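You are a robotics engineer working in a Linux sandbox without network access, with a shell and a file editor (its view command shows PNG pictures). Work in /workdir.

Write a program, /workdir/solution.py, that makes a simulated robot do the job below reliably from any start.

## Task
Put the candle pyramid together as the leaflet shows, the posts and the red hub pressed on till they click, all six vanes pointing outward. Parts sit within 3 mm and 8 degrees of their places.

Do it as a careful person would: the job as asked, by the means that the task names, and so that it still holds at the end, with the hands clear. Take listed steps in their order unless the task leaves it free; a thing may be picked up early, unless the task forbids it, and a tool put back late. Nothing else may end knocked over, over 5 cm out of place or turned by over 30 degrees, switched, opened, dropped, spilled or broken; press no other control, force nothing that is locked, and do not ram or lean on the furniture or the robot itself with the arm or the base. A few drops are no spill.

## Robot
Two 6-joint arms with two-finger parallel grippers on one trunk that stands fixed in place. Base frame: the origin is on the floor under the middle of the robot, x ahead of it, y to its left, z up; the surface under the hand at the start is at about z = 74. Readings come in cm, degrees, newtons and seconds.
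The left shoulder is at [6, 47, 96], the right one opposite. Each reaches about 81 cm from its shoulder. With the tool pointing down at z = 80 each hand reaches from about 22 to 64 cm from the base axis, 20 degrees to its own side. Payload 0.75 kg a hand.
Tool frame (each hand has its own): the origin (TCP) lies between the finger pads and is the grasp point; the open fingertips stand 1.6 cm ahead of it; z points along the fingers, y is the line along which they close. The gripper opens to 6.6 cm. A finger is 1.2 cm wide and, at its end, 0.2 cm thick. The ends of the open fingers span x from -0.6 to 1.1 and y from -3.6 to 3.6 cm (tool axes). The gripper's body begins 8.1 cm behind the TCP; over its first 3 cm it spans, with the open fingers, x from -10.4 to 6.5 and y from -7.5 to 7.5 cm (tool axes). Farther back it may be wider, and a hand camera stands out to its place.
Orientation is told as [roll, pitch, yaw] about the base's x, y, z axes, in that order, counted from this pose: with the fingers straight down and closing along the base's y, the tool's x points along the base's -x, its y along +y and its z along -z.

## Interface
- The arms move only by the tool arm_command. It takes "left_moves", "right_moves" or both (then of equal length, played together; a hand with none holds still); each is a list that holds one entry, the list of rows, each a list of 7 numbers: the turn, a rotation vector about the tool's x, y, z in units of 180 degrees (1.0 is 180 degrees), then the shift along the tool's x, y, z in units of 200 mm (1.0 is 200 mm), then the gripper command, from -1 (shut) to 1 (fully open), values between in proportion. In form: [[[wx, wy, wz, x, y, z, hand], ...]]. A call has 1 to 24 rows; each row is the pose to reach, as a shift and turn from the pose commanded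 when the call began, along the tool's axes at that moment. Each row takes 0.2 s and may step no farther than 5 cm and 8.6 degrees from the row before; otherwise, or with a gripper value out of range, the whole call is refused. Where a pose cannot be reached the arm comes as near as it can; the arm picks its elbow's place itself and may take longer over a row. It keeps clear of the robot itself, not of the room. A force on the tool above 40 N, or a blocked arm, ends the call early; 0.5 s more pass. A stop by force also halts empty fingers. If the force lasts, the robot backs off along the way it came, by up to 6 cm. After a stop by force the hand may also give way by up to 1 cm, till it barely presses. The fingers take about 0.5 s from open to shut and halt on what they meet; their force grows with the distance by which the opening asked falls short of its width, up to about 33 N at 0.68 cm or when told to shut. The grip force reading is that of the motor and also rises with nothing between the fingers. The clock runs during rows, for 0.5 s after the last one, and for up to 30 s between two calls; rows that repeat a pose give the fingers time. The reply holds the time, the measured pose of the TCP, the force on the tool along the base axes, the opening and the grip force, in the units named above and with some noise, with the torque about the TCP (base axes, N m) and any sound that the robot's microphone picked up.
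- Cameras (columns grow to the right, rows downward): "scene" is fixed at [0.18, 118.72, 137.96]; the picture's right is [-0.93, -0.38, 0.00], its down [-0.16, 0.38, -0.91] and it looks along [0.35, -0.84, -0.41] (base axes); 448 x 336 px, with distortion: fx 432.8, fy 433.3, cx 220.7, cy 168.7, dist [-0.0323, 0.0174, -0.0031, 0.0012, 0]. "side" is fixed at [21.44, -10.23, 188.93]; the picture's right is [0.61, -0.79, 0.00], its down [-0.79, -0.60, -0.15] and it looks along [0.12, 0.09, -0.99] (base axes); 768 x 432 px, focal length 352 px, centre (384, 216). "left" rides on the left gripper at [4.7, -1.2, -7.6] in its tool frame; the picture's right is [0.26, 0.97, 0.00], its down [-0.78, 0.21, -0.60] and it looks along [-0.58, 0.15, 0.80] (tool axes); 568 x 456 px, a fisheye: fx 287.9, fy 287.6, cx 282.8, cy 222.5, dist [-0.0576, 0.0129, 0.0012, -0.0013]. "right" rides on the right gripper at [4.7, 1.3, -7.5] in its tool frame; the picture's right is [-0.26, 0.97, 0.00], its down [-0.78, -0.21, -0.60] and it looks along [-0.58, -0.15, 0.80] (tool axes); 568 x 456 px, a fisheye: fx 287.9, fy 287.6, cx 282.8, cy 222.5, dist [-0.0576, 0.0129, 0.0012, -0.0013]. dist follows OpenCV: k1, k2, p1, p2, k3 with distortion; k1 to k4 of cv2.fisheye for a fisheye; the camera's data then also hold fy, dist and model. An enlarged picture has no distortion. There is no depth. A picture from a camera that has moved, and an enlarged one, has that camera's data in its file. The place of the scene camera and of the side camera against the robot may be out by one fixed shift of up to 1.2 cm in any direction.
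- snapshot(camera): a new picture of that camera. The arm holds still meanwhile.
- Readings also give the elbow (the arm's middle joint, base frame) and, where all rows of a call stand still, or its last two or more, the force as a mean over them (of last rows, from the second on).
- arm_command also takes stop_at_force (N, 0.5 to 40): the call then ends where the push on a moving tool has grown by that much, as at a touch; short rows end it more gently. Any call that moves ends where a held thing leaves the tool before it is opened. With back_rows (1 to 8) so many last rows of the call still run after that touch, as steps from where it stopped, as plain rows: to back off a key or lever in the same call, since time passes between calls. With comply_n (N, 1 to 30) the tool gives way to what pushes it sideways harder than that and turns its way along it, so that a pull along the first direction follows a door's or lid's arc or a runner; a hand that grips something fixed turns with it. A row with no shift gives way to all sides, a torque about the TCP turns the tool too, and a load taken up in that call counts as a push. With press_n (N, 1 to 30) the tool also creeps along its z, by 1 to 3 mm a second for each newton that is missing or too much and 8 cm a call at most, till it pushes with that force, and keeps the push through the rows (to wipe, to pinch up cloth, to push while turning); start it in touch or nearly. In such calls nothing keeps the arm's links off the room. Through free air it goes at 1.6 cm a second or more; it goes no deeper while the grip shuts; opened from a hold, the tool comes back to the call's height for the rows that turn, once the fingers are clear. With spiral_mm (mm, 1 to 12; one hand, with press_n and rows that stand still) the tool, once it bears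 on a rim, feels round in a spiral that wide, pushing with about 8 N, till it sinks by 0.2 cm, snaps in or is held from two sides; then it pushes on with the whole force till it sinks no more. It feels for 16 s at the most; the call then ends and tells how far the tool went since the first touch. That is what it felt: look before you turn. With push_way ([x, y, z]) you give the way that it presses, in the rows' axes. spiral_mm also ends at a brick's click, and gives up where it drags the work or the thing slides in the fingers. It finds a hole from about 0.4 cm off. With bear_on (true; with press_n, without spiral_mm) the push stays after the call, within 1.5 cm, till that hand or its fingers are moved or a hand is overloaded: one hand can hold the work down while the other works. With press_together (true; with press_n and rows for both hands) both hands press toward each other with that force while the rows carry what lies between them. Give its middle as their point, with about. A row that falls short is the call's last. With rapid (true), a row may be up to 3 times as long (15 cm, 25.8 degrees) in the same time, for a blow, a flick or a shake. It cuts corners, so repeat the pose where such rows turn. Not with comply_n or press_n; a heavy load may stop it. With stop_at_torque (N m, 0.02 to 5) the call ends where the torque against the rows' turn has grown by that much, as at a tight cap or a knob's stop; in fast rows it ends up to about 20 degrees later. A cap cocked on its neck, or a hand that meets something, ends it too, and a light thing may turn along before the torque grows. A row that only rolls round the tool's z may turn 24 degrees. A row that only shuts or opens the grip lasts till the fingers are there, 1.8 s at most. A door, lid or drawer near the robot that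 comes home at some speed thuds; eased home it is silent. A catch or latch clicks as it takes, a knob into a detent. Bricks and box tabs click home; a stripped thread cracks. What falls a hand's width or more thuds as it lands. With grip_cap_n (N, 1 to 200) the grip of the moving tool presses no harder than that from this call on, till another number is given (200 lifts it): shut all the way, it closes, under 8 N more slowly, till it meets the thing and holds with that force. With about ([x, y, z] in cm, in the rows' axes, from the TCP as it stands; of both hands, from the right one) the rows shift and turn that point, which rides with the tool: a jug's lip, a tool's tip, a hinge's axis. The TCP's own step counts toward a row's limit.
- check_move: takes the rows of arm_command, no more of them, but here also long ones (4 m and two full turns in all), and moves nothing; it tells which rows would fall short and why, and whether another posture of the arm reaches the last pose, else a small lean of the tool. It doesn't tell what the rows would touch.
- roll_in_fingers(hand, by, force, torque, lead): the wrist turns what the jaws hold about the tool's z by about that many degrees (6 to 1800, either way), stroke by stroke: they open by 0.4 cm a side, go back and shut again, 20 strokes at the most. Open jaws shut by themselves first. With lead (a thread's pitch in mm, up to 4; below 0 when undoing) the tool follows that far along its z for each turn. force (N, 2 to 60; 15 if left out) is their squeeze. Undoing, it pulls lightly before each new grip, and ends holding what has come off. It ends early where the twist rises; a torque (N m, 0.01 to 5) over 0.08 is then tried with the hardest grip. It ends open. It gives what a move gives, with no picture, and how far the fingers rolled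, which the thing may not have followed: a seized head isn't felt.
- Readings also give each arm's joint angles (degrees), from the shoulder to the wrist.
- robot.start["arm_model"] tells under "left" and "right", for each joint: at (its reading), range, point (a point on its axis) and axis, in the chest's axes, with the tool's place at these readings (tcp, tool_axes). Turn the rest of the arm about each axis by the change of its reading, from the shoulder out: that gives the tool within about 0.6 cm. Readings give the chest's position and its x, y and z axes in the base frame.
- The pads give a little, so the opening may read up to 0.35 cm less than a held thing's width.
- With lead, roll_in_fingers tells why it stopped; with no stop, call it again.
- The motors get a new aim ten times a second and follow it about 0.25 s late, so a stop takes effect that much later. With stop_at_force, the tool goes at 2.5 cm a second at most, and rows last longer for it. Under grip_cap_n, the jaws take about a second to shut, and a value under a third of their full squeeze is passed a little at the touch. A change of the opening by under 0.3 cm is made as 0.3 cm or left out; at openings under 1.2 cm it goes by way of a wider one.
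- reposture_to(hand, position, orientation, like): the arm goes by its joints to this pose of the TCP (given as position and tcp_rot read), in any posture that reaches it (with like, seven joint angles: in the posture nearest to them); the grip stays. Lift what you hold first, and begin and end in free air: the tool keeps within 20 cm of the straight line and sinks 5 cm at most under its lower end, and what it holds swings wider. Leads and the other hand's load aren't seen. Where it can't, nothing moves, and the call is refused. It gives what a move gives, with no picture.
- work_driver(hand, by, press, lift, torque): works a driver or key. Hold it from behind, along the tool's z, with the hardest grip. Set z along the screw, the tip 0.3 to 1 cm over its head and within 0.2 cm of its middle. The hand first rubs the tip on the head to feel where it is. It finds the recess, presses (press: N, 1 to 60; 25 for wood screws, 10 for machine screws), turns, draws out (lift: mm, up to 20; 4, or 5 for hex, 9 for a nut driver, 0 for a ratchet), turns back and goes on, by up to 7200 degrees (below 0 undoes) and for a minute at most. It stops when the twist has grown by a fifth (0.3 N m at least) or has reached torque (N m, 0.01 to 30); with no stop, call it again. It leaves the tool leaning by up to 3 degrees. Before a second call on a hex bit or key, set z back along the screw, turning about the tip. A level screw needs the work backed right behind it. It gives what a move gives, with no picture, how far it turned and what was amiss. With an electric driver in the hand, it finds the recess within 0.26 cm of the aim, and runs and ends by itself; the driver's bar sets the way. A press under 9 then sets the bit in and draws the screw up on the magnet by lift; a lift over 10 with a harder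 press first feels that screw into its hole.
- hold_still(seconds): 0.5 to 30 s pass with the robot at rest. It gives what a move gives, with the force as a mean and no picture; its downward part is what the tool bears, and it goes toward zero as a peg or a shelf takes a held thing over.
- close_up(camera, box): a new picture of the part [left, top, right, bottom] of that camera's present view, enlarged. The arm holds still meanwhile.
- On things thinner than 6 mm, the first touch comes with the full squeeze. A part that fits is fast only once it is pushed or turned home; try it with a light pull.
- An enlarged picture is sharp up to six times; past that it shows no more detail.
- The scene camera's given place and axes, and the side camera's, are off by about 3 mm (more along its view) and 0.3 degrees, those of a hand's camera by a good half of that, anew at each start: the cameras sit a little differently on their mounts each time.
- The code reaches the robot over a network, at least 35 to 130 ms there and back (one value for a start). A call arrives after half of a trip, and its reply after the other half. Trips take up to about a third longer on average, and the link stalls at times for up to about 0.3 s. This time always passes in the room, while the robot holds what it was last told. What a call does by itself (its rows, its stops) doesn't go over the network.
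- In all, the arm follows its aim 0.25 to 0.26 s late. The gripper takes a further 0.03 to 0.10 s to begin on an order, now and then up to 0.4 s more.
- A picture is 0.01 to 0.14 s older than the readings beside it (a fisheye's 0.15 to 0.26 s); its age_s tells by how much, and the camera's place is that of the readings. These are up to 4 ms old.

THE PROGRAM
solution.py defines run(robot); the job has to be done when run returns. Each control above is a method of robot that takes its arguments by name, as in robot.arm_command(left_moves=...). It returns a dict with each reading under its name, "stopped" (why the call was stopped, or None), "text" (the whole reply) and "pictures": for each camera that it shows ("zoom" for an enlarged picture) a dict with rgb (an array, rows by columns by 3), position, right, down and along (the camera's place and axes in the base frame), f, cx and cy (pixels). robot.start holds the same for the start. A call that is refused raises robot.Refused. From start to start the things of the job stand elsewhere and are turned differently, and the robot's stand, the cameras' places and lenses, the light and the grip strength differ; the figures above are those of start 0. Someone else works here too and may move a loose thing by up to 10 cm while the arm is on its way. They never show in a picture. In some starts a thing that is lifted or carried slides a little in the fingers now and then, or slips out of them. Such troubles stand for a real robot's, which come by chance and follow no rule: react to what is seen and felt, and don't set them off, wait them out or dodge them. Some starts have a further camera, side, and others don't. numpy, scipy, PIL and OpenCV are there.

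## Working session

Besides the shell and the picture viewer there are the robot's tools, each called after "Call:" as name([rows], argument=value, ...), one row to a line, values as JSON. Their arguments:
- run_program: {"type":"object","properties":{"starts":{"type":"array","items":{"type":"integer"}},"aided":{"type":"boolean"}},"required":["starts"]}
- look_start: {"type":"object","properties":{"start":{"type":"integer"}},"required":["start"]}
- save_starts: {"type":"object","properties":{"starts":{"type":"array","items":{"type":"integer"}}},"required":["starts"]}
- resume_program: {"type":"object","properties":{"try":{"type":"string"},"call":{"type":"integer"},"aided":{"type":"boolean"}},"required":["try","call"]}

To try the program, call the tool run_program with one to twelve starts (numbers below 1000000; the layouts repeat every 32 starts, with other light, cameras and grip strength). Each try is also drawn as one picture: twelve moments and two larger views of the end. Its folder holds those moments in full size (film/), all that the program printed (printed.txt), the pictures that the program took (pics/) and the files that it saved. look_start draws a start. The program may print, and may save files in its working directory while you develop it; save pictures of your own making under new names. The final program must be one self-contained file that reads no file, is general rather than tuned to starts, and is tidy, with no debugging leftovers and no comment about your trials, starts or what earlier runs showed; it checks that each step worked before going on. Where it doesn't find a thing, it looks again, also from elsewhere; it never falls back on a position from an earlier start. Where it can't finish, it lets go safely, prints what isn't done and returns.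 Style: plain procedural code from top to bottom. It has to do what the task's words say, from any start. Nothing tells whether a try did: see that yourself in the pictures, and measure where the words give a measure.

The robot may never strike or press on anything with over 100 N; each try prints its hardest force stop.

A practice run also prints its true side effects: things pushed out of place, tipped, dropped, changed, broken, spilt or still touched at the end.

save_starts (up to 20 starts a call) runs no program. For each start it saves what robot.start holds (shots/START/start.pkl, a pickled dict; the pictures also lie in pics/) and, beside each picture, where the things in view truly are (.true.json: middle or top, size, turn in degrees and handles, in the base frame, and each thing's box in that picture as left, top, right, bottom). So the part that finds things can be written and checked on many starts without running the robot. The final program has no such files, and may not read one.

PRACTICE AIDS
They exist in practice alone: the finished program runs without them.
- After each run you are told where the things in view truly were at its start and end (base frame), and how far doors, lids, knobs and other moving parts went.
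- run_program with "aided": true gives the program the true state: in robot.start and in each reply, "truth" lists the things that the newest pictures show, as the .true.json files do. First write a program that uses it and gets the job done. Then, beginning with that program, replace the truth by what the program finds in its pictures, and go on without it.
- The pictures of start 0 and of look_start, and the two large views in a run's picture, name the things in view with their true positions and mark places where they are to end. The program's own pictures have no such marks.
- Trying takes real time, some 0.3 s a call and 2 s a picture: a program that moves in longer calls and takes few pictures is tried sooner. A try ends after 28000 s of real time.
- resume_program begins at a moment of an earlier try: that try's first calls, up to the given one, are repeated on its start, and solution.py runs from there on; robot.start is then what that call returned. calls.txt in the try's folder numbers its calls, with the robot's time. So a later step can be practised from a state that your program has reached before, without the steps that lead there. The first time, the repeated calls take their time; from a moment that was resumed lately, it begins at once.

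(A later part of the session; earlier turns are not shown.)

View /workdir/runs/002_start0/pics/001_zoom.png

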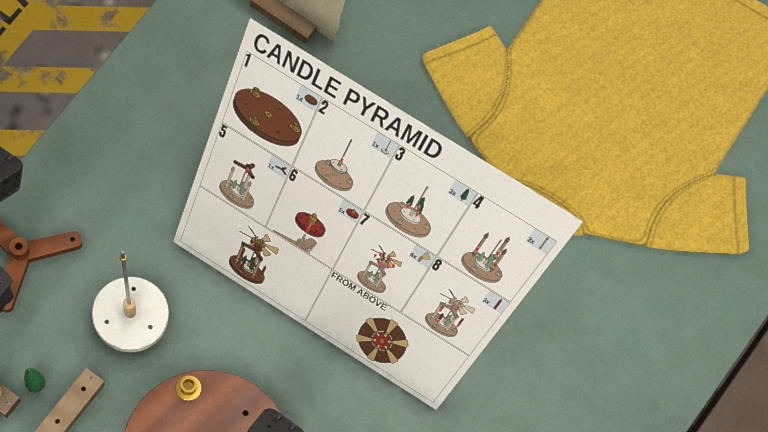

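View /workdir/runs/002_start0/pics/003_zoom.png

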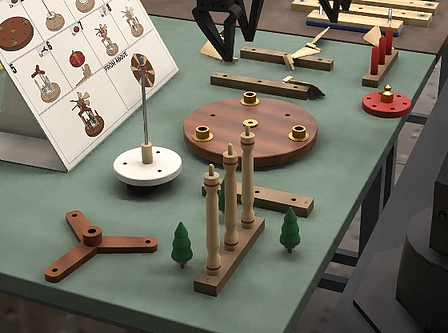

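View /workdir/runs/002_start0/pics/004_zoom.png

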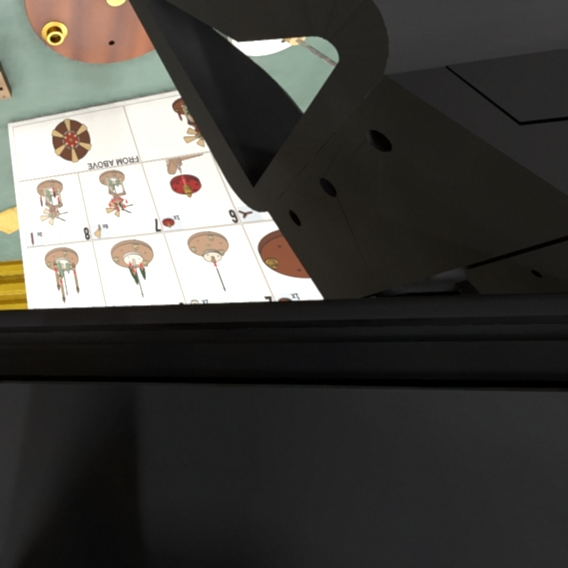

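View /workdir/runs/002_start0/pics/005_zoom.png

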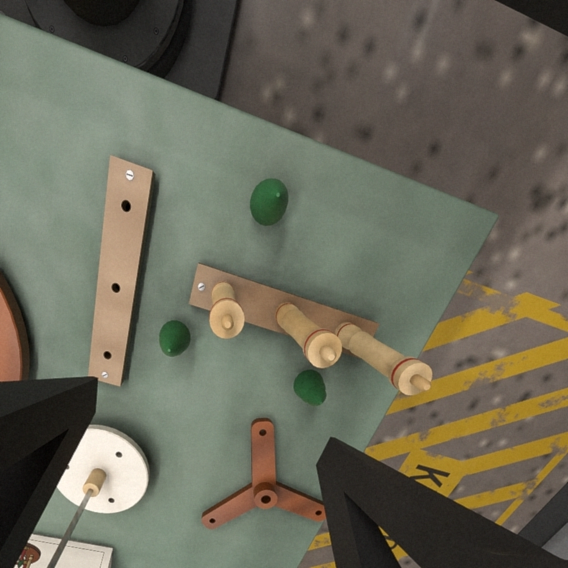

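View /workdir/runs/002_start0/pics/006_zoom.png

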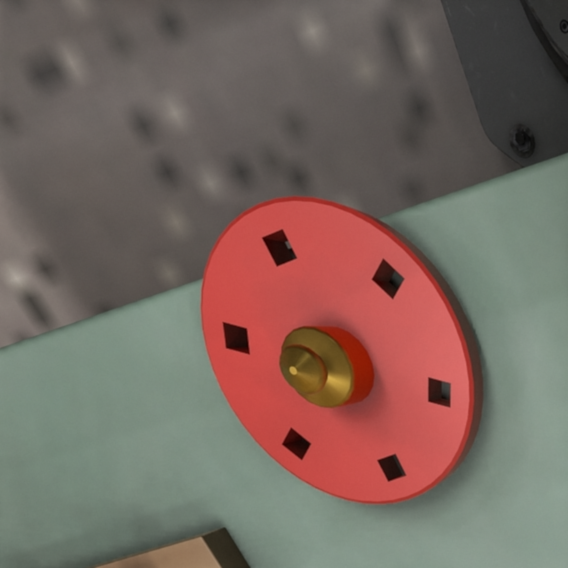

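View /workdir/runs/002_start0/pics/007_zoom.png

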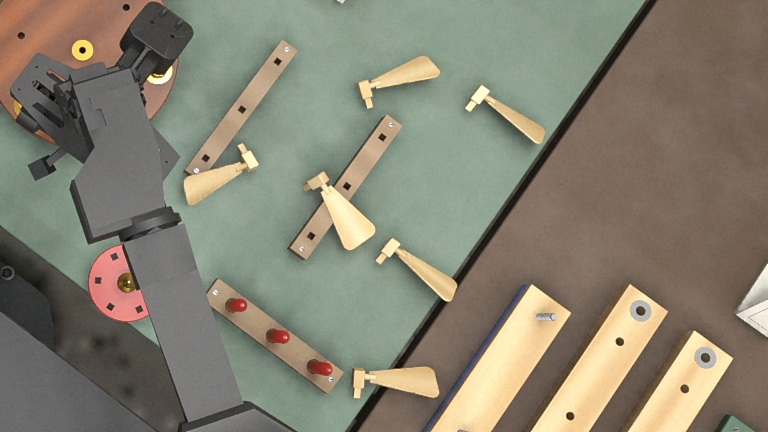

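View /workdir/runs/002_start0/film.png

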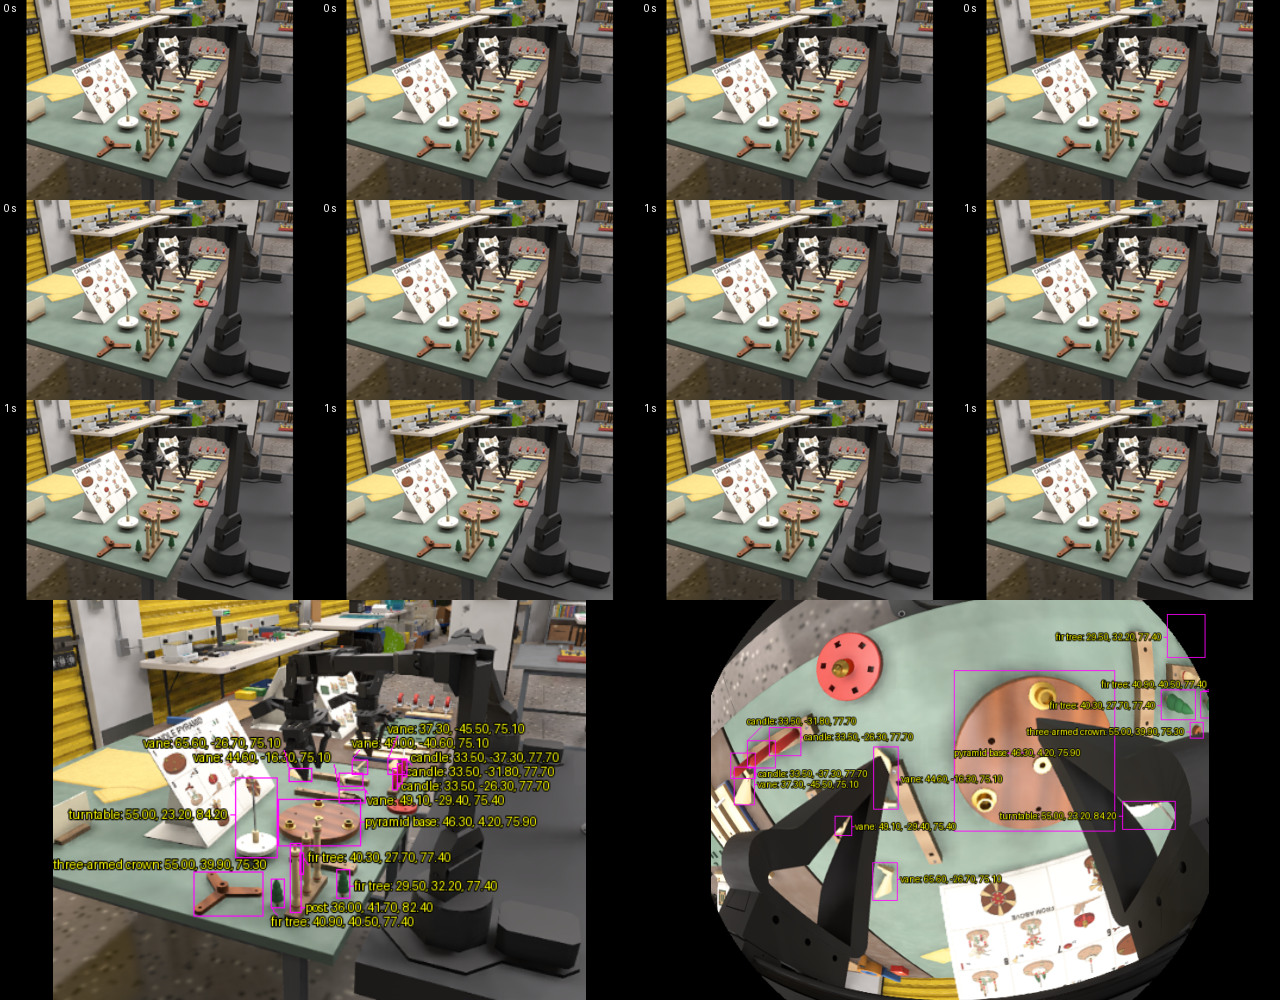

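```bash
cd /workdir; cat > v/t1.py <<'E'
import json,glob,pickle
for s in range(16):
    th={}
    for f in glob.glob(f'shots/{s}/pics/*.true.json'):
        j=json.load(open(f))
        for t in j['things']:
            th[(t['name'],tuple(t['centre']))]=t
    d=pickle.load(open(f'shots/{s}/start.pkl','rb'))
    print('---',s,d['chest position'],d['arm_model']['left']['point'][1], [k for k in j if k!='things'])
    by={}
    for (n,c),t in sorted(th.items()):
        by.setdefault(n,[]).append(f"{c[0]:.0f},{c[1]:.0f},{c[2]:.1f} y{t['yaw']:.0f}"+(f" t{t['tilt']}" if t['tilt'] else ''))
    print('; '.join(n+': '+' | '.join(v) for n,v in by.items()))
E
python3 v/t1.py
```

```text
--- 0 [0.01, 0.03, 96.0] [6.0, 47.0, 0.0] ['time_s']
candle: 34,-37,77.7 y-90 | 34,-32,77.7 y-90 | 34,-26,77.7 y-90; fir tree: 30,32,77.4 y118 | 40,28,77.4 y133 | 41,40,77.4 y-98; post: 36,42,82.4 y-90; pyramid base: 46,4,75.9 y-7; three-armed crown: 55,40,75.3 y-38; turntable: 55,23,84.2 y-90; vane: 37,-46,75.1 y-57 t76 | 45,-16,75.1 y153 t78 | 49,-41,75.1 y-92 t76 | 49,-29,75.4 y-108 t33 | 66,-27,75.1 y-35 t76 | 70,-39,75.1 y-92 t76
--- 1 [-0.0, -0.0, 95.99] [6.0, 47.0, 0.0] ['time_s']
candle: 34,-42,77.7 y-90 | 34,-37,77.7 y-90 | 34,-31,77.7 y-90; fir tree: 26,15,77.4 y63 | 30,24,77.4 y-164 | 31,14,77.4 y-115; post: 36,37,82.4 y-90; pyramid base: 47,-2,75.9 y0; three-armed crown: 55,37,75.3 y126; turntable: 61,18,83.3 y-35 t22; vane: 31,6,75.1 y99 t76 | 43,-36,75.5 y36 t34 | 44,-20,75.5 y80 t33 | 52,-23,76.3 y-90 t2 | 65,-22,75.1 y-105 t76 | 77,-32,75.1 y-6 t76
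--- 2 [-0.01, -0.0, 95.99] [6.0, 47.0, 0.0] ['time_s']
candle: 34,-47,77.7 y-90 | 34,-42,77.7 y-90 | 34,-36,77.7 y-90; fir tree: 30,20,77.4 y30 | 30,6,77.4 y-22 | 43,24,77.4 y67; post: 36,32,82.4 y-90; pyramid base: 52,-8,75.9 y-4; three-armed crown: 66,30,75.3 y-12; turntable: 55,13,84.2 y-90; vane: 32,-16,75.1 y36 t76 | 32,-52,75.1 y166 t76 | 40,-43,75.1 y-80 t76 | 53,-32,75.1 y-151 t147 | 57,-26,75.5 y8 t34 | 70,-36,75.1 y-100 t76
--- 3 [-0.02, 0.02, 95.98] [6.0, 47.0, 0.0] ['time_s']
candle: 38,-52,77.7 y-90 | 38,-47,77.7 y-90 | 38,-41,77.7 y-90; fir tree: 36,20,77.4 y-6 | 40,-12,77.4 y145 | 50,4,77.4 y-54; post: 41,27,82.4 y-90; pyramid base: 55,-11,75.9 y177; three-armed crown: 57,26,75.3 y151; turntable: 60,8,84.2 y-90; vane: 34,-31,75.3 y-97 t90 | 49,-54,75.1 y-146 t76 | 50,-43,75.5 y-115 t33 | 57,-48,76.3 y-90 t2 | 63,-35,75.1 y133 t76 | 67,-50,75.3 y159 t90
--- 4 [-0.01, 0.01, 96.01] [6.0, 47.0, 0.0] ['time_s']
candle: 28,-47,77.7 y-90 | 28,-42,77.7 y-90 | 28,-36,77.7 y-90; fir tree: 26,-4,77.4 y-149 | 26,5,77.4 y76 | 28,12,78.0 y-5; post: 31,32,82.4 y-90; pyramid base: 42,-6,75.9 y-6; three-armed crown: 53,30,75.3 y87; turntable: 50,13,84.2 y-90; vane: 35,-29,75.1 y90 t76 | 40,-43,76.3 y-90 t2 | 47,-28,76.3 y-90 t2 | 51,-51,75.1 y171 t76 | 53,-41,75.5 y103 t34 | 54,-24,75.4 y66 t33
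--- 5 [0.01, -0.0, 95.99] [6.0, 47.0, 0.0] ['time_s']
candle: 34,-37,77.7 y-90 | 34,-32,77.7 y-90 | 34,-26,77.7 y-90; fir tree: 31,-1,77.4 y140 | 41,31,77.4 y167 | 45,16,75.2 y-172 t96; post: 36,42,82.4 y-90; pyramid base: 48,3,75.9 y4; three-armed crown: 55,39,75.3 y76; turntable: 55,23,84.2 y-90; vane: 45,-18,76.3 y-90 t2 | 45,-32,75.1 y139 t76 | 52,-18,76.3 y-90 t2 | 59,-33,76.3 y-90 t2 | 61,-23,75.1 y145 t76 | 74,-39,75.1 y-11 t76
--- 6 [0.0, 0.01, 96.01] [6.0, 47.0, 0.0] ['time_s']
candle: 28,-47,77.7 y-90 | 28,-42,77.7 y-90 | 28,-36,77.7 y-90; fir tree: 24,10,77.4 y75 | 25,1,77.4 y-150 | 37,23,77.4 y-61; post: 31,32,82.4 y-90; pyramid base: 43,-6,75.9 y-3; three-armed crown: 48,30,75.3 y2; turntable: 50,13,84.2 y-90; vane: 34,-42,75.1 y-107 t76 | 40,-28,76.3 y-90 t2 | 47,-28,76.3 y-90 t2 | 50,-48,75.3 y125 t90 | 63,-45,75.1 y57 t76 | 64,-31,75.1 y13 t76
--- 7 [-0.01, 0.0, 96.01] [6.0, 47.0, 0.0] ['time_s']
candle: 34,-42,77.7 y-90 | 34,-37,77.7 y-90 | 34,-31,77.7 y-90; fir tree: 30,33,77.4 y28 | 41,40,77.4 y-117 | 58,5,77.4 y-166; post: 36,37,82.4 y-90; pyramid base: 43,-2,75.9 y179; three-armed crown: 67,35,75.3 y126; turntable: 49,16,83.3 y90 t21; vane: 30,-41,75.3 y-99 t90 | 39,-42,75.1 y-117 t76 | 45,-23,76.3 y-90 t2 | 52,-23,76.3 y-90 t2 | 59,-23,76.3 y-90 t2 | 62,-36,75.3 y165 t90
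--- 8 [-0.01, 0.01, 96.0] [6.0, 47.0, 0.0] ['time_s']
candle: 28,-47,77.7 y-90 | 28,-42,77.7 y-90 | 28,-36,77.7 y-90; fir tree: 22,20,77.4 y155 | 24,26,77.4 y38 | 27,-3,77.4 y-51; post: 31,32,82.4 y-90; pyramid base: 42,-7,75.9 y0; three-armed crown: 63,28,75.3 y20; turntable: 46,12,83.8 y14; vane: 24,-39,75.1 y-96 t76 | 36,-36,75.1 y172 t76 | 37,-44,75.3 y-80 t90 | 42,-25,75.4 y-121 t34 | 49,-47,75.1 y-109 t76 | 56,-32,75.1 y45 t76
--- 9 [-0.01, 0.01, 95.99] [6.0, 47.0, 0.0] ['time_s']
candle: 38,-37,77.7 y-90 | 38,-32,77.7 y-90 | 38,-26,77.7 y-90; fir tree: 32,26,77.4 y43 | 62,12,77.4 y-84 | 64,-1,77.4 y-140; post: 41,42,82.4 y-90; pyramid base: 45,2,75.9 y8; three-armed crown: 53,40,75.3 y102; turntable: 60,23,84.2 y-90; vane: 41,-44,75.1 y-171 t76 | 50,-33,76.3 y-90 t2 | 56,-18,75.5 y60 t33 | 64,-12,75.5 y-96 t32 | 70,-37,75.1 y43 t76 | 74,-26,75.1 y93 t76
--- 10 [0.0, 0.02, 95.99] [6.0, 47.0, 0.0] ['time_s']
candle: 34,-42,77.7 y-90 | 34,-37,77.7 y-90 | 34,-31,77.7 y-90; fir tree: 30,8,77.4 y113 | 37,20,77.4 y140 | 43,32,77.4 y-110; post: 36,37,82.4 y-90; pyramid base: 49,-0,75.9 y1; three-armed crown: 67,36,75.3 y175; turntable: 55,18,84.2 y-90; vane: 42,-31,75.3 y-18 t90 | 45,-23,75.5 y85 t33 | 50,-43,75.3 y137 t90 | 52,-23,76.3 y-90 t2 | 59,-23,76.3 y-90 t2 | 61,-31,75.2 y180 t10
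--- 11 [0.0, -0.0, 96.0] [6.0, 47.0, 0.0] ['time_s']
candle: 28,-47,77.7 y-90 | 28,-42,77.7 y-90 | 28,-36,77.7 y-90; fir tree: 24,-5,77.4 y-145 | 25,36,77.4 y172 | 26,30,77.4 y-82; post: 31,32,82.4 y-90; pyramid base: 42,-7,75.9 y0; three-armed crown: 59,29,75.3 y113; turntable: 56,13,83.3 y147 t21; vane: 37,-38,75.6 y-32 t37 | 45,-32,75.1 y-18 t76 | 46,-53,75.1 y-112 t76 | 56,-47,75.1 y-101 t76 | 58,-32,75.1 y-22 t76 | 65,-39,75.1 y-23 t76
--- 12 [-0.0, 0.0, 95.99] [6.0, 47.0, 0.0] ['time_s']
candle: 38,-37,77.7 y-90 | 38,-32,77.7 y-90 | 38,-26,77.7 y-90; fir tree: 35,30,77.4 y-86 | 36,39,77.4 y155 | 38,-0,77.4 y161; post: 41,42,82.4 y-90; pyramid base: 53,3,75.9 y1; three-armed crown: 53,42,75.3 y158; turntable: 60,23,84.2 y-90; vane: 44,-33,75.1 y-107 t76 | 50,-22,75.1 y55 t76 | 50,-44,75.1 y-111 t76 | 57,-12,75.2 y-179 t9 | 64,-33,76.3 y-90 t2 | 72,-22,75.1 y-120 t76
--- 13 [-0.01, -0.01, 96.0] [6.0, 47.0, 0.0] ['time_s']
candle: 28,-47,77.7 y-90 | 28,-42,77.7 y-90 | 28,-36,77.7 y-90; fir tree: 25,19,77.4 y-87 | 32,7,77.4 y90 | 39,28,77.4 y151; post: 31,32,82.4 y-90; pyramid base: 46,-7,75.9 y1; three-armed crown: 58,33,75.3 y11; turntable: 43,13,83.8 y-104; vane: 27,1,75.1 y82 t76 | 36,-40,75.1 y41 t77 | 46,-32,75.1 y-114 t76 | 50,-48,75.1 y93 t76 | 54,-25,75.5 y60 t33 | 65,-44,75.1 y-131 t76
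--- 14 [0.02, -0.01, 96.01] [6.0, 47.0, 0.0] ['time_s']
candle: 34,-42,77.7 y-90 | 34,-37,77.7 y-90 | 34,-31,77.7 y-90; fir tree: 30,26,77.4 y180 | 41,34,77.4 y19 | 41,41,77.4 y-159; post: 36,37,82.4 y-90; pyramid base: 50,-0,75.9 y2; three-armed crown: 59,36,75.3 y-108; turntable: 55,18,84.2 y-90; vane: 28,-34,75.1 y61 t76 | 41,-43,75.1 y-62 t76 | 52,-38,76.3 y-90 t2 | 55,-22,75.6 y24 t36 | 59,-38,76.3 y-90 t2 | 71,-39,75.1 y65 t76
--- 15 [-0.01, -0.01, 96.01] [6.0, 47.0, 0.0] ['time_s']
candle: 34,-42,77.7 y-90 | 34,-37,77.7 y-90 | 34,-31,77.7 y-90; fir tree: 30,41,77.4 y0 | 30,11,77.4 y-25 | 48,22,77.4 y-89; post: 36,37,82.4 y-90; pyramid base: 48,-2,75.9 y-2; three-armed crown: 50,35,75.3 y67; turntable: 62,18,83.3 y-84 t21; vane: 31,-6,75.3 y-81 t90 | 42,-42,75.3 y-27 t90 | 53,-20,75.4 y-125 t38 | 53,-42,75.1 y30 t76 | 64,-42,75.3 y69 t90 | 74,-38,75.1 y-68 t76
```

```bash
cd /workdir; cat runs/002_start0/pics/005_zoom.json; echo; cat runs/002_start0/pics/000_left.json; echo; cat runs/002_start0/pics/006_zoom.json; echo
cat > dev0.py <<'E'
import numpy as np, time
from scipy.spatial.transform import Rotation as Rot
DOWN = np.diag([-1.,1.,-1.])
def rot_of(rpy): return Rot.from_euler('xyz', rpy, degrees=True).as_matrix() @ DOWN
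def pose(r, h):
    T=np.eye(4); T[:3,:3]=rot_of(r[h+'_tcp_rot']); T[:3,3]=r[h+'_position']; return T
def mk(p, rpy):
    T=np.eye(4); T[:3,:3]=rot_of(rpy); T[:3,3]=p; return T
class Arm:
    def __init__(s, robot, h):
        s.robot=robot; s.h=h; s.r=robot.start; s.cmd=pose(s.r,h); s.g=1.0
    def go(s, T, g=None, step=4.0, astep=8.0, extra=0, **kw):
        if g is not None: s.g=g
        while True:
            D=np.linalg.inv(s.cmd)@T
            w=Rot.from_matrix(D[:3,:3]).as_rotvec(degrees=True); t=D[:3,3]
            n=max(1,int(np.ceil(max(np.linalg.norm(w)/astep,np.linalg.norm(t)/step))))
            m=min(n,24-extra)
            rows=[[*(w*k/n/180),*(t*k/n/20),s.g] for k in range(1,m+1)]
            rows+= [rows[-1]]*extra
            s.r=s.robot.arm_command(**{s.h+'_moves':[[list(map(float,x)) for x in rows]]},**kw)
            E=np.eye(4); E[:3,:3]=Rot.from_rotvec(w*m/n,degrees=True).as_matrix(); E[:3,3]=t*m/n
            s.cmd=s.cmd@E
            if m==n or s.r['stopped']: return s.r
E
cat > solution.py <<'E'
import sys; sys.path.insert(0,'/workdir')
from dev0 import *
def run(robot):
    L=Arm(robot,'left'); R=Arm(robot,'right')
    t=time.time()
    r=R.go(mk([35,-35,100],[0,0,0])); print(time.time()-t, r['text'], list(r['pictures']), list(r)); t=time.time()
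    r=L.go(mk([48,12,100],[0,-20,-10])); print(time.time()-t, r['text'], list(r['pictures'])); t=time.time()
    r=robot.snapshot(camera='left'); print(time.time()-t, r['text'], list(r['pictures'])); t=time.time()
    r=robot.close_up(camera='left', box=[184,120,384,320]); print(time.time()-t, r['text']); t=time.time()
    for b in ([385,5,450,60],[430,35,500,90],[470,50,545,105],[380,45,445,115],[410,70,480,125],[430,95,530,150]):
        r=robot.close_up(camera='side', box=b)
    print(time.time()-t)
    r=robot.check_move(left_moves=[[[0,0,0,-1.5,0,0,1]]]); print(r)
    r=robot.hold_still(seconds=0.5); print(r['text'])
E
```

```text
{"position": [33.13, 29.22, 109.35], "right": [-0.2543, 0.9671, 0.01], "down": [0.7875, 0.2011, 0.5826], "along": [0.5615, 0.156, -0.8127], "f": 370.0, "cx": 211.1, "cy": 493.1, "age_s": 0.182}
{"position": [33.15, 29.24, 109.34], "right": [-0.2538, 0.9672, 0.0117], "down": [0.7868, 0.1994, 0.5841], "along": [0.5627, 0.1574, -0.8116], "f": 287.9, "cx": 282.8, "cy": 222.5, "fy": 287.6, "dist": [-0.0576, 0.0129, 0.0012, -0.0013], "model": "fisheye", "age_s": 0.188}
{"position": [30.29, -2.59, 103.02], "right": [0.2502, 0.968, -0.0185], "down": [0.783, -0.191, 0.592], "along": [0.5696, -0.1627, -0.8057], "f": 714.7, "cx": 733.1, "cy": 812.3, "age_s": 0.235}
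```

Call:
run_program(starts=[0])

```text
start 0: the program ran to its end; ended at 6 s after 12 calls; force stops 0; side effects: none; picture: runs/003_start0/film.png
truly, at the start (base frame, cm): pyramid base middle [46.3, 4.2, 75.9], turned -7.0 degrees; turntable middle [55.0, 23.2, 84.2], turned -90.0 degrees; fir tree middle [29.5, 32.2, 77.4], turned 118.0 degrees; candle middle [33.5, -26.3, 77.7], turned -90.0 degrees; fir tree middle [40.9, 40.5, 77.4], turned -98.0 degrees; candle middle [33.5, -31.8, 77.7], turned -90.0 degrees; fir tree middle [40.3, 27.7, 77.4], turned 133.0 degrees; candle middle [33.5, -37.3, 77.7], turned -90.0 degrees; three-armed crown middle [55.0, 39.9, 75.3], turned -38.0 degrees; vane middle [49.1, -29.4, 75.4], turned -108.0 degrees; vane middle [44.6, -16.3, 75.1], turned 153.0 degrees; vane middle [49.0, -40.6, 75.1], turned -92.0 degrees; vane middle [37.3, -45.5, 75.1], turned -57.0 degrees; vane middle [65.6, -26.7, 75.1], turned -35.0 degrees; vane middle [69.6, -38.9, 75.1], turned -92.0 degrees; post middle [36.0, 41.7, 82.4], turned -90.0 degrees
truly, at the end (base frame, cm): pyramid base middle [46.3, 4.2, 75.9], turned -7.0 degrees; turntable middle [55.0, 23.2, 84.2], turned -90.0 degrees; fir tree middle [29.5, 32.2, 77.4], turned 118.0 degrees; candle middle [33.5, -26.3, 77.7], turned -90.0 degrees; fir tree middle [40.9, 40.5, 77.4], turned -98.0 degrees; candle middle [33.5, -31.8, 77.7], turned -90.0 degrees; fir tree middle [40.3, 27.7, 77.4], turned 133.0 degrees; candle middle [33.5, -37.3, 77.7], turned -90.0 degrees; three-armed crown middle [55.0, 39.9, 75.3], turned -38.0 degrees; vane middle [49.1, -29.4, 75.4], turned -108.0 degrees; vane middle [44.6, -16.3, 75.1], turned 153.0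 degrees; vane middle [49.0, -40.6, 75.1], turned -92.0 degrees; vane middle [37.3, -45.5, 75.1], turned -57.0 degrees; vane middle [65.6, -26.7, 75.1], turned -35.0 degrees; vane middle [69.6, -38.9, 75.1], turned -92.0 degrees; post middle [36.0, 41.7, 82.4], turned -90.0 degrees
llow a turn about the tool's z of: [150.0, -190.0]
chest position: [0.01, 0.03, 96.0]
chest axes: [[1.0, 0.0, 0.0], [0.0, 1.0, 0.0], [0.0, 0.0, 1.0]] [] ['stopped', 'text', 'time_s', 'left_position', 'left_tcp_rot', 'left_force', 'left_ft_torque', 'left_opening', 'left_grasp_force', 'left_joint angles', 'left_elbow', 'right_position', 'right_tcp_rot', 'right_force', 'right_ft_torque', 'right_opening', 'right_grasp_force', 'right_joint angles', 'right_elbow', "right joints allow a turn about the tool's z of", 'chest position', 'chest axes', 'pictures']
1.5559382438659668 time_s: 4.0
left_position: [47.73, 12.33, 99.83]
left_tcp_rot: [0.6, -19.4, -10.4]
left_force: [-6.8, 5.9, -1.9]
left_ft_torque: [0.04, 0.08, -0.06]
left_opening: 6.6
left_grasp_force: 0.0
left_joint angles: [43.8, 26.6, 0.0, 66.3, -11.7, 71.5, 35.6]
left_elbow: [19.5, 34.0, 120.19]
right_position: [34.96, -34.81, 99.69]
right_tcp_rot: [0.6, 0.2, 0.0]
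right_force: [3.6, 2.6, 0.9]
right_ft_torque: [-0.06, -0.05, -0.02]
right_opening: 6.6
right_grasp_force: 0.0
right_joint angles: [22.4, -7.1, 0.0, 110.3, 0.6, 76.8, 22.3]
right_elbow: [8.0, -46.21, 126.49]
left joints allow a turn about the tool's z of: [210.0, -140.0]
chest position: [0.01, 0.03, 96.0]
chest axes: [[1.0, 0.0, 0.0], [0.0, 1.0, 0.0], [0.0, 0.0, 1.0]] []
1.7441248893737793 taken ['left']
1.0338151454925537 2.56 times; it has an f, cx and cy of its own
4.213549375534058
{'stopped': None, 'text': 'left hand would fall short: row 1 (row 1: the arm is stretched; short by 22.5 cm and 0.0 degrees; no clear posture reaches the last pose from here)', 'left hand would fall short': 'row 1 (row 1: the arm is stretched; short by 22.5 cm and 0.0 degrees; no clear posture reaches the last pose from here)', 'pictures': {}}
time_s: 6.2
left_position: [47.89, 12.26, 99.89]
left_tcp_rot: [0.6, -19.7, -10.4]
left_force: [-6.0, 5.4, -1.3]
left_mean force: [-5.96, 5.95, -1.9]
left_ft_torque: [0.03, 0.08, -0.04]
left_opening: 6.6
left_grasp_force: 0.0
left_joint angles: [43.8, 26.7, 0.0, 66.0, -11.8, 71.4, 35.7]
left_elbow: [19.6, 34.01, 120.11]
right_position: [34.94, -34.83, 99.68]
right_tcp_rot: [0.6, 0.2, 0.0]
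right_force: [4.0, 2.2, 0.7]
right_mean force: [3.9, 2.4, 0.73]
right_ft_torque: [-0.03, -0.03, -0.06]
right_opening: 6.6
right_grasp_force: 0.1
right_joint angles: [22.4, -7.1, 0.0, 110.3, 0.6, 76.8, 22.3]
right_elbow: [8.0, -46.21, 126.49]
chest position: [0.01, 0.03, 96.0]
chest axes: [[1.0, 0.0, 0.0], [0.0, 1.0, 0.0], [0.0, 0.0, 1.0]]
```

```bash
cd /workdir; grep -v "^left_\|^right_\|^chest" runs/003_start0/printed.txt | cut -c1-200 | head -20; ls runs/003_start0/pics; cat > v/mont.py <<'E'
import sys, numpy as np, cv2
out=sys.argv[1]; cols=int(sys.argv[2]); w=int(sys.argv[3]); fs=sys.argv[4:]
ims=[cv2.imread(f) for f in fs]
h=max(int(i.shape[0]*w/i.shape[1]) for i in ims)
c=[]
for i,f in zip(ims,fs):
    hh=int(i.shape[0]*w/i.shape[1]); a=np.zeros((h,w,3),np.uint8); a[:hh]=cv2.resize(i,(w,hh),interpolation=cv2.INTER_AREA)
    cv2.putText(a,f.split('/')[-1][:-4],(3,14),0,0.45,(0,255,255),1); c.append(a)
while len(c)%cols: c.append(np.zeros_like(c[0]))
cv2.imwrite(out,np.vstack([np.hstack(c[i:i+cols]) for i in range(0,len(c),cols)]))
E
python3 v/mont.py v/a.png 2 768 runs/003_start0/pics/00[5-9]_zoom.png runs/003_start0/pics/010_zoom.png
```

```text
1.7361841201782227 time_s: 2.2
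right joints allow a turn about the tool's z of: [150.0, -190.0]
1.5559382438659668 time_s: 4.0
left joints allow a turn about the tool's z of: [210.0, -140.0]
1.7441248893737793 taken ['left']
1.0338151454925537 2.56 times; it has an f, cx and cy of its own
4.213549375534058
{'stopped': None, 'text': 'left hand would fall short: row 1 (row 1: the arm is stretched; short by 22.5 cm and 0.0 degrees; no clear posture reaches the last pose from here)', 'left hand would fall s
time_s: 6.2
000_left.json
000_left.png
000_right.json
000_right.png
000_scene.json
000_scene.png
000_side.json
000_side.png
003_left.json
003_left.png
004_zoom.json
004_zoom.png
005_zoom.json
005_zoom.png
006_zoom.json
006_zoom.png
007_zoom.json
007_zoom.png
008_zoom.json
008_zoom.png
009_zoom.json
009_zoom.png
010_zoom.json
010_zoom.png
```

View /workdir/v/a.png

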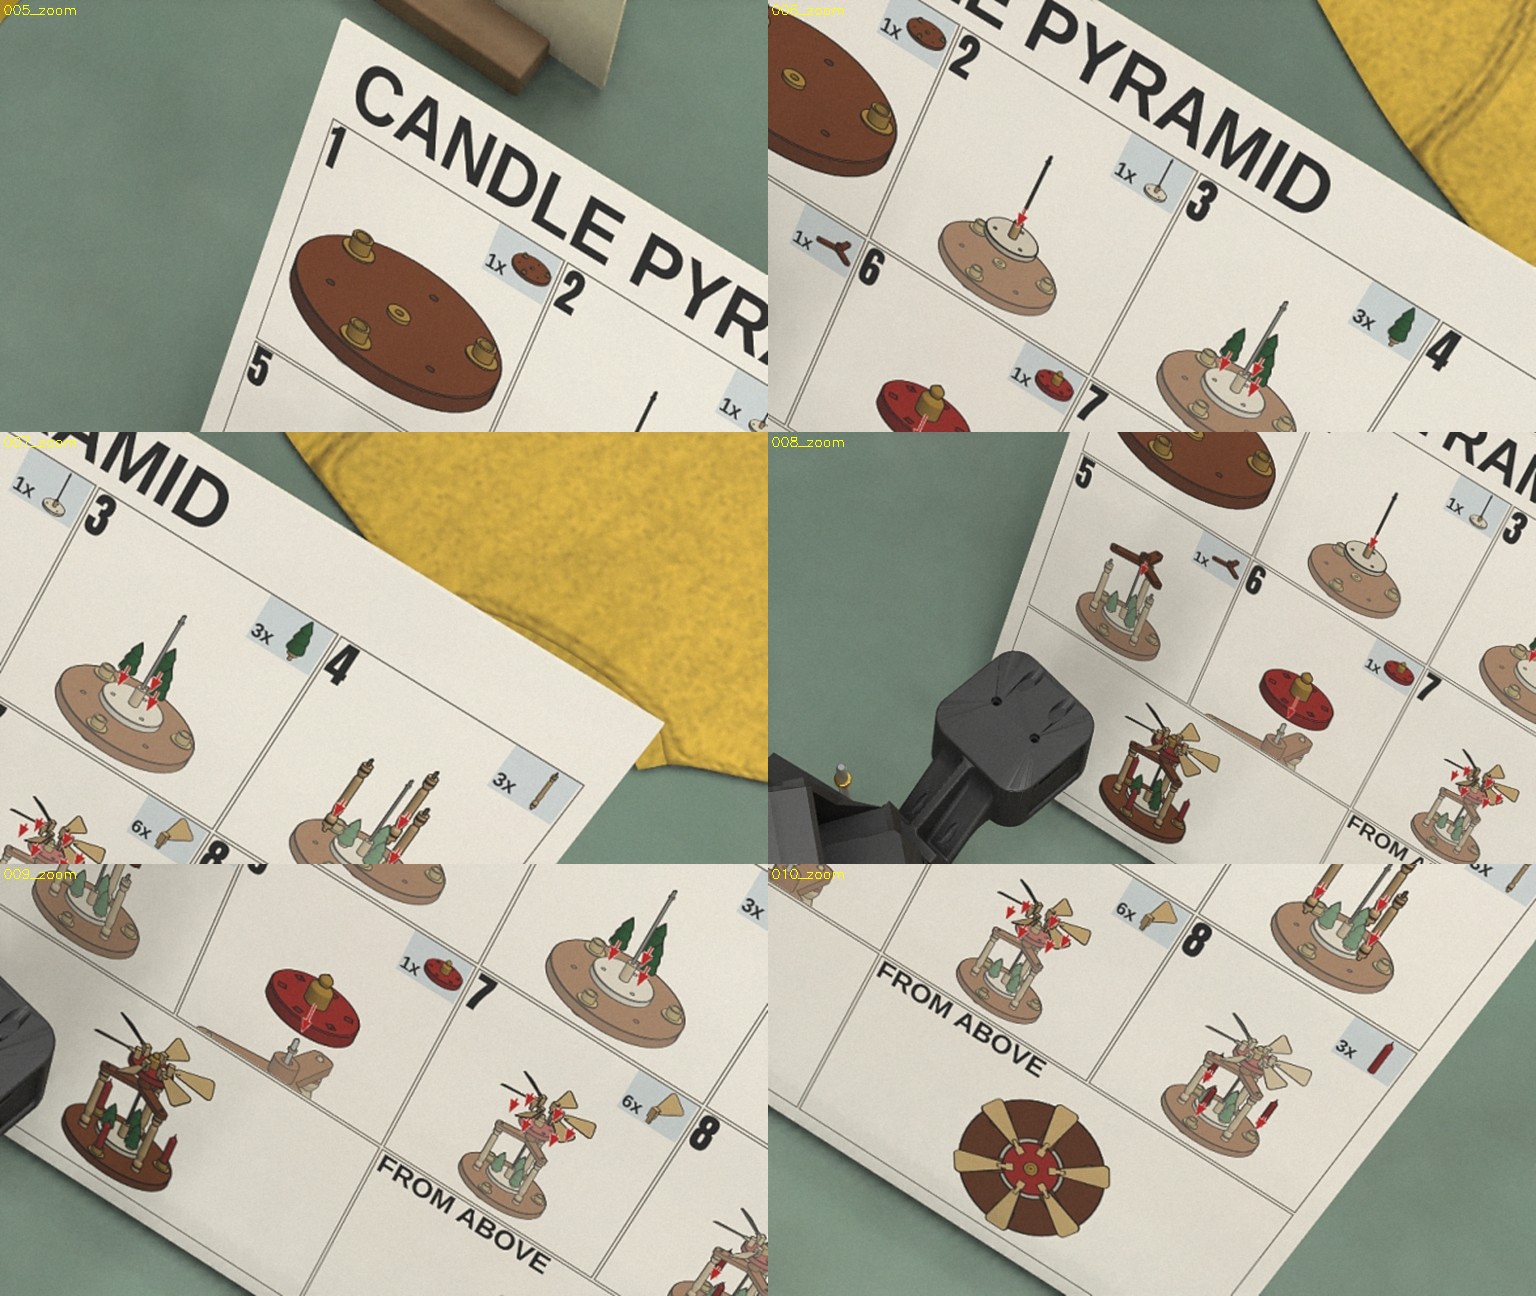

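```bash
cd /workdir; cat >> dev0.py <<'E'

def Rx(a): a=np.radians(a); c,s=np.cos(a),np.sin(a); return np.array([[1,0,0],[0,c,-s],[0,s,c]])
def Ry(a): a=np.radians(a); c,s=np.cos(a),np.sin(a); return np.array([[c,0,s],[0,1,0],[-s,0,c]])
def Rz(a): a=np.radians(a); c,s=np.cos(a),np.sin(a); return np.array([[c,-s,0],[s,c,0],[0,0,1]])
def tool(target, tilt, heading, at=(0,0,0), roll=0):
    R=Rz(heading)@Ry(-tilt)@DOWN@Rz(roll)
    T=np.eye(4); T[:3,:3]=R; T[:3,3]=np.array(target,float)-R@np.array(at,float); return T
def project(pic,P):
    P=np.atleast_2d(P)-pic['position']; c=np.stack([P@pic['right'],P@pic['down'],P@pic['along']],1)
    if pic.get('model')=='fisheye':
        r=np.hypot(c[:,0],c[:,1]); th=np.arctan2(r,c[:,2]); k=pic['dist']
        d=th*(1+k[0]*th**2+k[1]*th**4+k[2]*th**6+k[3]*th**8)/np.maximum(r,1e-9)
        return np.stack([pic['f']*c[:,0]*d+pic['cx'],pic['fy']*c[:,1]*d+pic['cy']],1)
    return np.stack([pic['f']*c[:,0]/c[:,2]+pic['cx'],pic.get('fy',pic['f'])*c[:,1]/c[:,2]+pic['cy']],1)
E
cat > solution.py <<'E'
import sys; sys.path.insert(0,'/workdir')
from dev0 import *
import pickle
def run(robot):
    A={'left':Arm(robot,'left'),'right':Arm(robot,'right')}
    log=[]
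    def shot(cam,P=None,half=60,name=''):
        if P is None:
            r=robot.snapshot(camera=cam); p=r['pictures'][cam]; last[cam]=p
        else:
            u,v=project(last[cam],P)[0]
            r=robot.close_up(camera=cam,box=[int(u-half),int(v-half),int(u+half),int(v+half)]); p=r['pictures']['zoom']
        log.append((name,cam,p,{h:A[h].r for h in A}))
    last=dict(robot.start['pictures'])
    A['right'].go(mk([30,-50,105],[0,0,0])); A['left'].go(mk([30,55,108],[0,0,0]))
    shot('side'); shot('scene')
    for n,P,h in [('base',[46.3,4.2,76],40),('tt',[55,23.2,76],36),('crown',[55,39.9,75],36),('hub',[29,-15,75],36),('vanes',[48,-35,75],36),('vanes',[67,-33,75],36)]:
        shot('side',P,h,n)
    for n,P,h in [('base',[46.3,4.2,76],42),('tt',[55,23.2,84],42),('crown',[55,39.9,75],38),('post',[36,41.7,82],46),('tree',[29.5,32.2,77],28),('hub',[29,-15,77],28)]:
        shot('scene',P,h,n)
    L=A['left']; R=A['right']
    def view(h,P,tilt,head,at,name,halves=(110,),via=None):
        a=A[h]; T=tool(P,tilt,head,at)
        U=a.cmd.copy(); U[2,3]=max(U[2,3],100); a.go(U)
        U=T.copy(); U[2,3]=max(U[2,3],100); a.go(U); r=a.go(T,extra=2); print(name,r['stopped'],r[h+'_position'],T[:3,3].round(1),r[h+'_joint angles'])
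        shot(h,name=name)
        for k in halves: shot(h,P,k,name)
    view('left',[55,23.2,84],55,-20,(0,0,9),'tt',(150,))
    shot('left',[55,23.2,92],60,'tt'); shot('left',[55,23.2,76.5],80,'tt')
    view('left',[55,39.9,75],20,0,(1,0,9),'crown',(130,))
    view('left',[46.3,4.2,76],30,-45,(0,0,10),'base',(170,))
    view('left',[29.5,32.2,77.4],50,-20,(0,0,6),'tree',(85,))
    view('left',[36,41.7,83],55,-10,(0,0,8),'post',(150,))
    shot('left',[36,41.7,89],60,'post'); shot('left',[36,41.7,77],60,'post')
    L.go(mk([25,55,108],[0,0,0]))
    view('right',[29,-15,76],45,50,(0,0,7),'hub',(100,))
    view('right',[33.5,-37.3,79],50,10,(0,0,5),'candle',(100,))
    view('right',[37.3,-45.5,75],0,0,(1,0,7),'vane',(100,))
    view('right',[49,-40.6,75],0,0,(1,0,6),'vane',(100,))
    view('right',[49,-40.6,75],40,0,(1,0,7),'vane',(100,))
    view('right',[49.1,-29.4,75.4],0,0,(1,0,6),'vane',(100,))
    view('right',[49.1,-29.4,75.4],35,20,(1,0,7),'vane',(100,))
    pickle.dump(log,open('/workdir/v/log1.pkl','wb'))
E
```

```text
(no output)
```

Call:
run_program(starts=[0])

```text
start 0: the program crashed; ended at 12 s after 21 calls; force stops 0; side effects: none; picture: runs/004_start0/film.png
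truly, at the start (base frame, cm): pyramid base middle [46.3, 4.2, 75.9], turned -7.0 degrees; turntable middle [55.0, 23.2, 84.2], turned -90.0 degrees; fir tree middle [29.5, 32.2, 77.4], turned 118.0 degrees; candle middle [33.5, -26.3, 77.7], turned -90.0 degrees; fir tree middle [40.9, 40.5, 77.4], turned -98.0 degrees; candle middle [33.5, -31.8, 77.7], turned -90.0 degrees; fir tree middle [40.3, 27.7, 77.4], turned 133.0 degrees; candle middle [33.5, -37.3, 77.7], turned -90.0 degrees; three-armed crown middle [55.0, 39.9, 75.3], turned -38.0 degrees; vane middle [49.1, -29.4, 75.4], turned -108.0 degrees; vane middle [44.6, -16.3, 75.1], turned 153.0 degrees; vane middle [49.0, -40.6, 75.1], turned -92.0 degrees; vane middle [37.3, -45.5, 75.1], turned -57.0 degrees; vane middle [65.6, -26.7, 75.1], turned -35.0 degrees; vane middle [69.6, -38.9, 75.1], turned -92.0 degrees; post middle [36.0, 41.7, 82.4], turned -90.0 degrees
truly, at the end (base frame, cm): pyramid base middle [46.3, 4.2, 75.9], turned -7.0 degrees; turntable middle [55.0, 23.2, 84.2], turned -90.0 degrees; fir tree middle [29.5, 32.2, 77.4], turned 118.0 degrees; candle middle [33.5, -26.3, 77.7], turned -90.0 degrees; fir tree middle [40.9, 40.5, 77.4], turned -98.0 degrees; candle middle [33.5, -31.8, 77.7], turned -90.0 degrees; fir tree middle [40.3, 27.7, 77.4], turned 133.0 degrees; candle middle [33.5, -37.3, 77.7], turned -90.0 degrees; three-armed crown middle [55.0, 39.9, 75.3], turned -38.0 degrees; vane middle [49.1, -29.4, 75.4], turned -108.0 degrees; vane middle [44.6, -16.3, 75.1], turned 153.0 degrees; vane middle [49.0, -40.6, 75.1], turned -92.0 degrees; vane middle [37.3, -45.5, 75.1], turned -57.0 degrees; vane middle [65.6, -26.7, 75.1], turned -35.0 degrees; vane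 middle [69.6, -38.9, 75.1], turned -92.0 degrees; post middle [36.0, 41.7, 82.4], turned -90.0 degrees
tt None [48.2, 25.65, 89.93] [48.1 25.7 89.2] [30.6, 11.4, 0.0, 128.7, -148.5, 17.4, 156.0]
Traceback (most recent call last):
  File "solution.py", line 28, in run
    view('left',[55,23.2,84],55,-20,(0,0,9),'tt',(150,))
    ~~~~^^^^^^^^^^^^^^^^^^^^^^^^^^^^^^^^^^^^^^^^^^^^^^^^
  File "solution.py", line 27, in view
    for k in halves: shot(h,P,k,name)
                     ~~~~^^^^^^^^^^^^
  File "solution.py", line 12, in shot
    r=robot.close_up(camera=cam,box=[int(u-half),int(v-half),int(u+half),int(v+half)]); p=r['pictures']['zoom']
Refused: -40 is not a number from 0 to 456
```

```bash
cd /workdir; python3 - <<'E'
s=open('solution.py').read()
s=s.replace("u,v=project(last[cam],P)[0]","u,v=project(last[cam],P)[0]; H,W=last[cam]['rgb'].shape[:2]; u=np.clip(u,half,W-half); v=np.clip(v,half,H-half)")
s=s.replace("view('left',[55,23.2,84],55,-20,(0,0,9),'tt',(150,))","view('left',[55,23.2,84],42,-35,(0,0,7),'tt',(150,))")
s=s.replace("view('left',[29.5,32.2,77.4],50,-20,(0,0,6),'tree',(85,))","view('left',[29.5,32.2,77.4],42,-60,(0,0,6),'tree',(85,))")
s=s.replace("view('left',[36,41.7,83],55,-10,(0,0,8),'post',(150,))","view('left',[36,41.7,83],42,-50,(0,0,8),'post',(150,))")
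s=s.replace("view('right',[33.5,-37.3,79],50,10,(0,0,5),'candle',(100,))","view('right',[33.5,-37.3,79],40,45,(0,0,5),'candle',(100,))")
open('solution.py','w').write(s)
E
```

```text
(no output)
```

Call:
run_program(starts=[0])

```text
start 0: the program ran to its end; ended at 78 s after 81 calls; force stops 0; side effects: none; picture: runs/005_start0/film.png
truly, at the start (base frame, cm): pyramid base middle [46.3, 4.2, 75.9], turned -7.0 degrees; turntable middle [55.0, 23.2, 84.2], turned -90.0 degrees; fir tree middle [29.5, 32.2, 77.4], turned 118.0 degrees; candle middle [33.5, -26.3, 77.7], turned -90.0 degrees; fir tree middle [40.9, 40.5, 77.4], turned -98.0 degrees; candle middle [33.5, -31.8, 77.7], turned -90.0 degrees; fir tree middle [40.3, 27.7, 77.4], turned 133.0 degrees; candle middle [33.5, -37.3, 77.7], turned -90.0 degrees; three-armed crown middle [55.0, 39.9, 75.3], turned -38.0 degrees; vane middle [49.1, -29.4, 75.4], turned -108.0 degrees; vane middle [44.6, -16.3, 75.1], turned 153.0 degrees; vane middle [49.0, -40.6, 75.1], turned -92.0 degrees; vane middle [37.3, -45.5, 75.1], turned -57.0 degrees; vane middle [65.6, -26.7, 75.1], turned -35.0 degrees; vane middle [69.6, -38.9, 75.1], turned -92.0 degrees; post middle [36.0, 41.7, 82.4], turned -90.0 degrees
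truly, at the end (base frame, cm): pyramid base middle [46.3, 4.2, 75.9], turned -7.0 degrees; turntable middle [55.0, 23.2, 84.2], turned -90.0 degrees; fir tree middle [29.5, 32.2, 77.4], turned 118.0 degrees; candle middle [33.5, -26.3, 77.7], turned -90.0 degrees; fir tree middle [40.9, 40.5, 77.4], turned -98.0 degrees; candle middle [33.5, -31.8, 77.7], turned -90.0 degrees; fir tree middle [40.3, 27.7, 77.4], turned 133.0 degrees; candle middle [33.5, -37.3, 77.7], turned -90.0 degrees; three-armed crown middle [55.0, 39.9, 75.3], turned -38.0 degrees; vane middle [49.1, -29.4, 75.4], turned -108.0 degrees; vane middle [44.6, -16.3, 75.1], turned 153.0 degrees; vane middle [49.0, -40.6, 75.1], turned -92.0 degrees; vane middle [37.3, -45.5, 75.1], turned -57.0 degrees; vane middle [65.6, -26.7, 75.1], turned -35.0 degrees; vane middle [69.6, -38.9, 75.1], turned -92.0 degrees; post middle [36.0, 41.7, 82.4], turned -90.0 degrees
tt None [51.15, 25.65, 89.95] [51.2 25.9 89.2] [21.7, 14.7, 0.0, 114.4, 45.0, 12.8, -54.0]
crown None [53.09, 39.88, 84.6] [52.9 39.9 83.8] [9.9, 22.3, 0.0, 105.0, -5.7, 32.7, 14.5]
base None [42.99, 7.54, 84.83] [42.8  7.7 84.7] [47.3, 28.6, 0.0, 96.9, -2.8, 24.3, 3.9]
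tree None [28.08, 35.38, 82.21] [27.5 35.7 81.9] [-0.4, 2.2, 0.0, 162.1, 102.3, 37.0, -157.9]
post None [32.6, 45.33, 89.06] [32.6 45.8 88.9] [-26.0, -10.3, 0.0, 149.9, 62.0, 48.2, -122.6]
hub None [26.16, -18.27, 81.88] [ 25.8 -18.8  80.9] [58.2, 11.0, 0.0, 151.0, -167.9, 28.2, 174.8]
candle None [31.66, -39.2, 83.11] [ 31.2 -39.6  82.8] [-5.2, -0.8, 0.0, 159.6, 103.6, 31.2, -147.3]
vane None [38.33, -45.39, 82.31] [ 38.3 -45.5  82. ] [2.1, 11.2, 0.0, 125.8, 1.9, 42.3, 0.8]
vane None [50.02, -40.57, 81.21] [ 50.  -40.6  81. ] [7.8, 30.0, 0.0, 96.5, 1.5, 52.9, 7.4]
vane None [45.7, -40.28, 81.35] [ 45.3 -40.6  81. ] [13.5, 15.7, 0.0, 137.3, -147.6, 14.9, 159.6]
vane None [50.47, -29.2, 81.72] [ 50.1 -29.4  81.4] [21.5, 34.7, 0.0, 86.6, 0.8, 57.8, 21.3]
vane None [46.32, -30.14, 83.03] [ 46.1 -30.5  81.7] [23.1, 16.0, 0.0, 126.8, -24.8, 2.2, 28.0]
```

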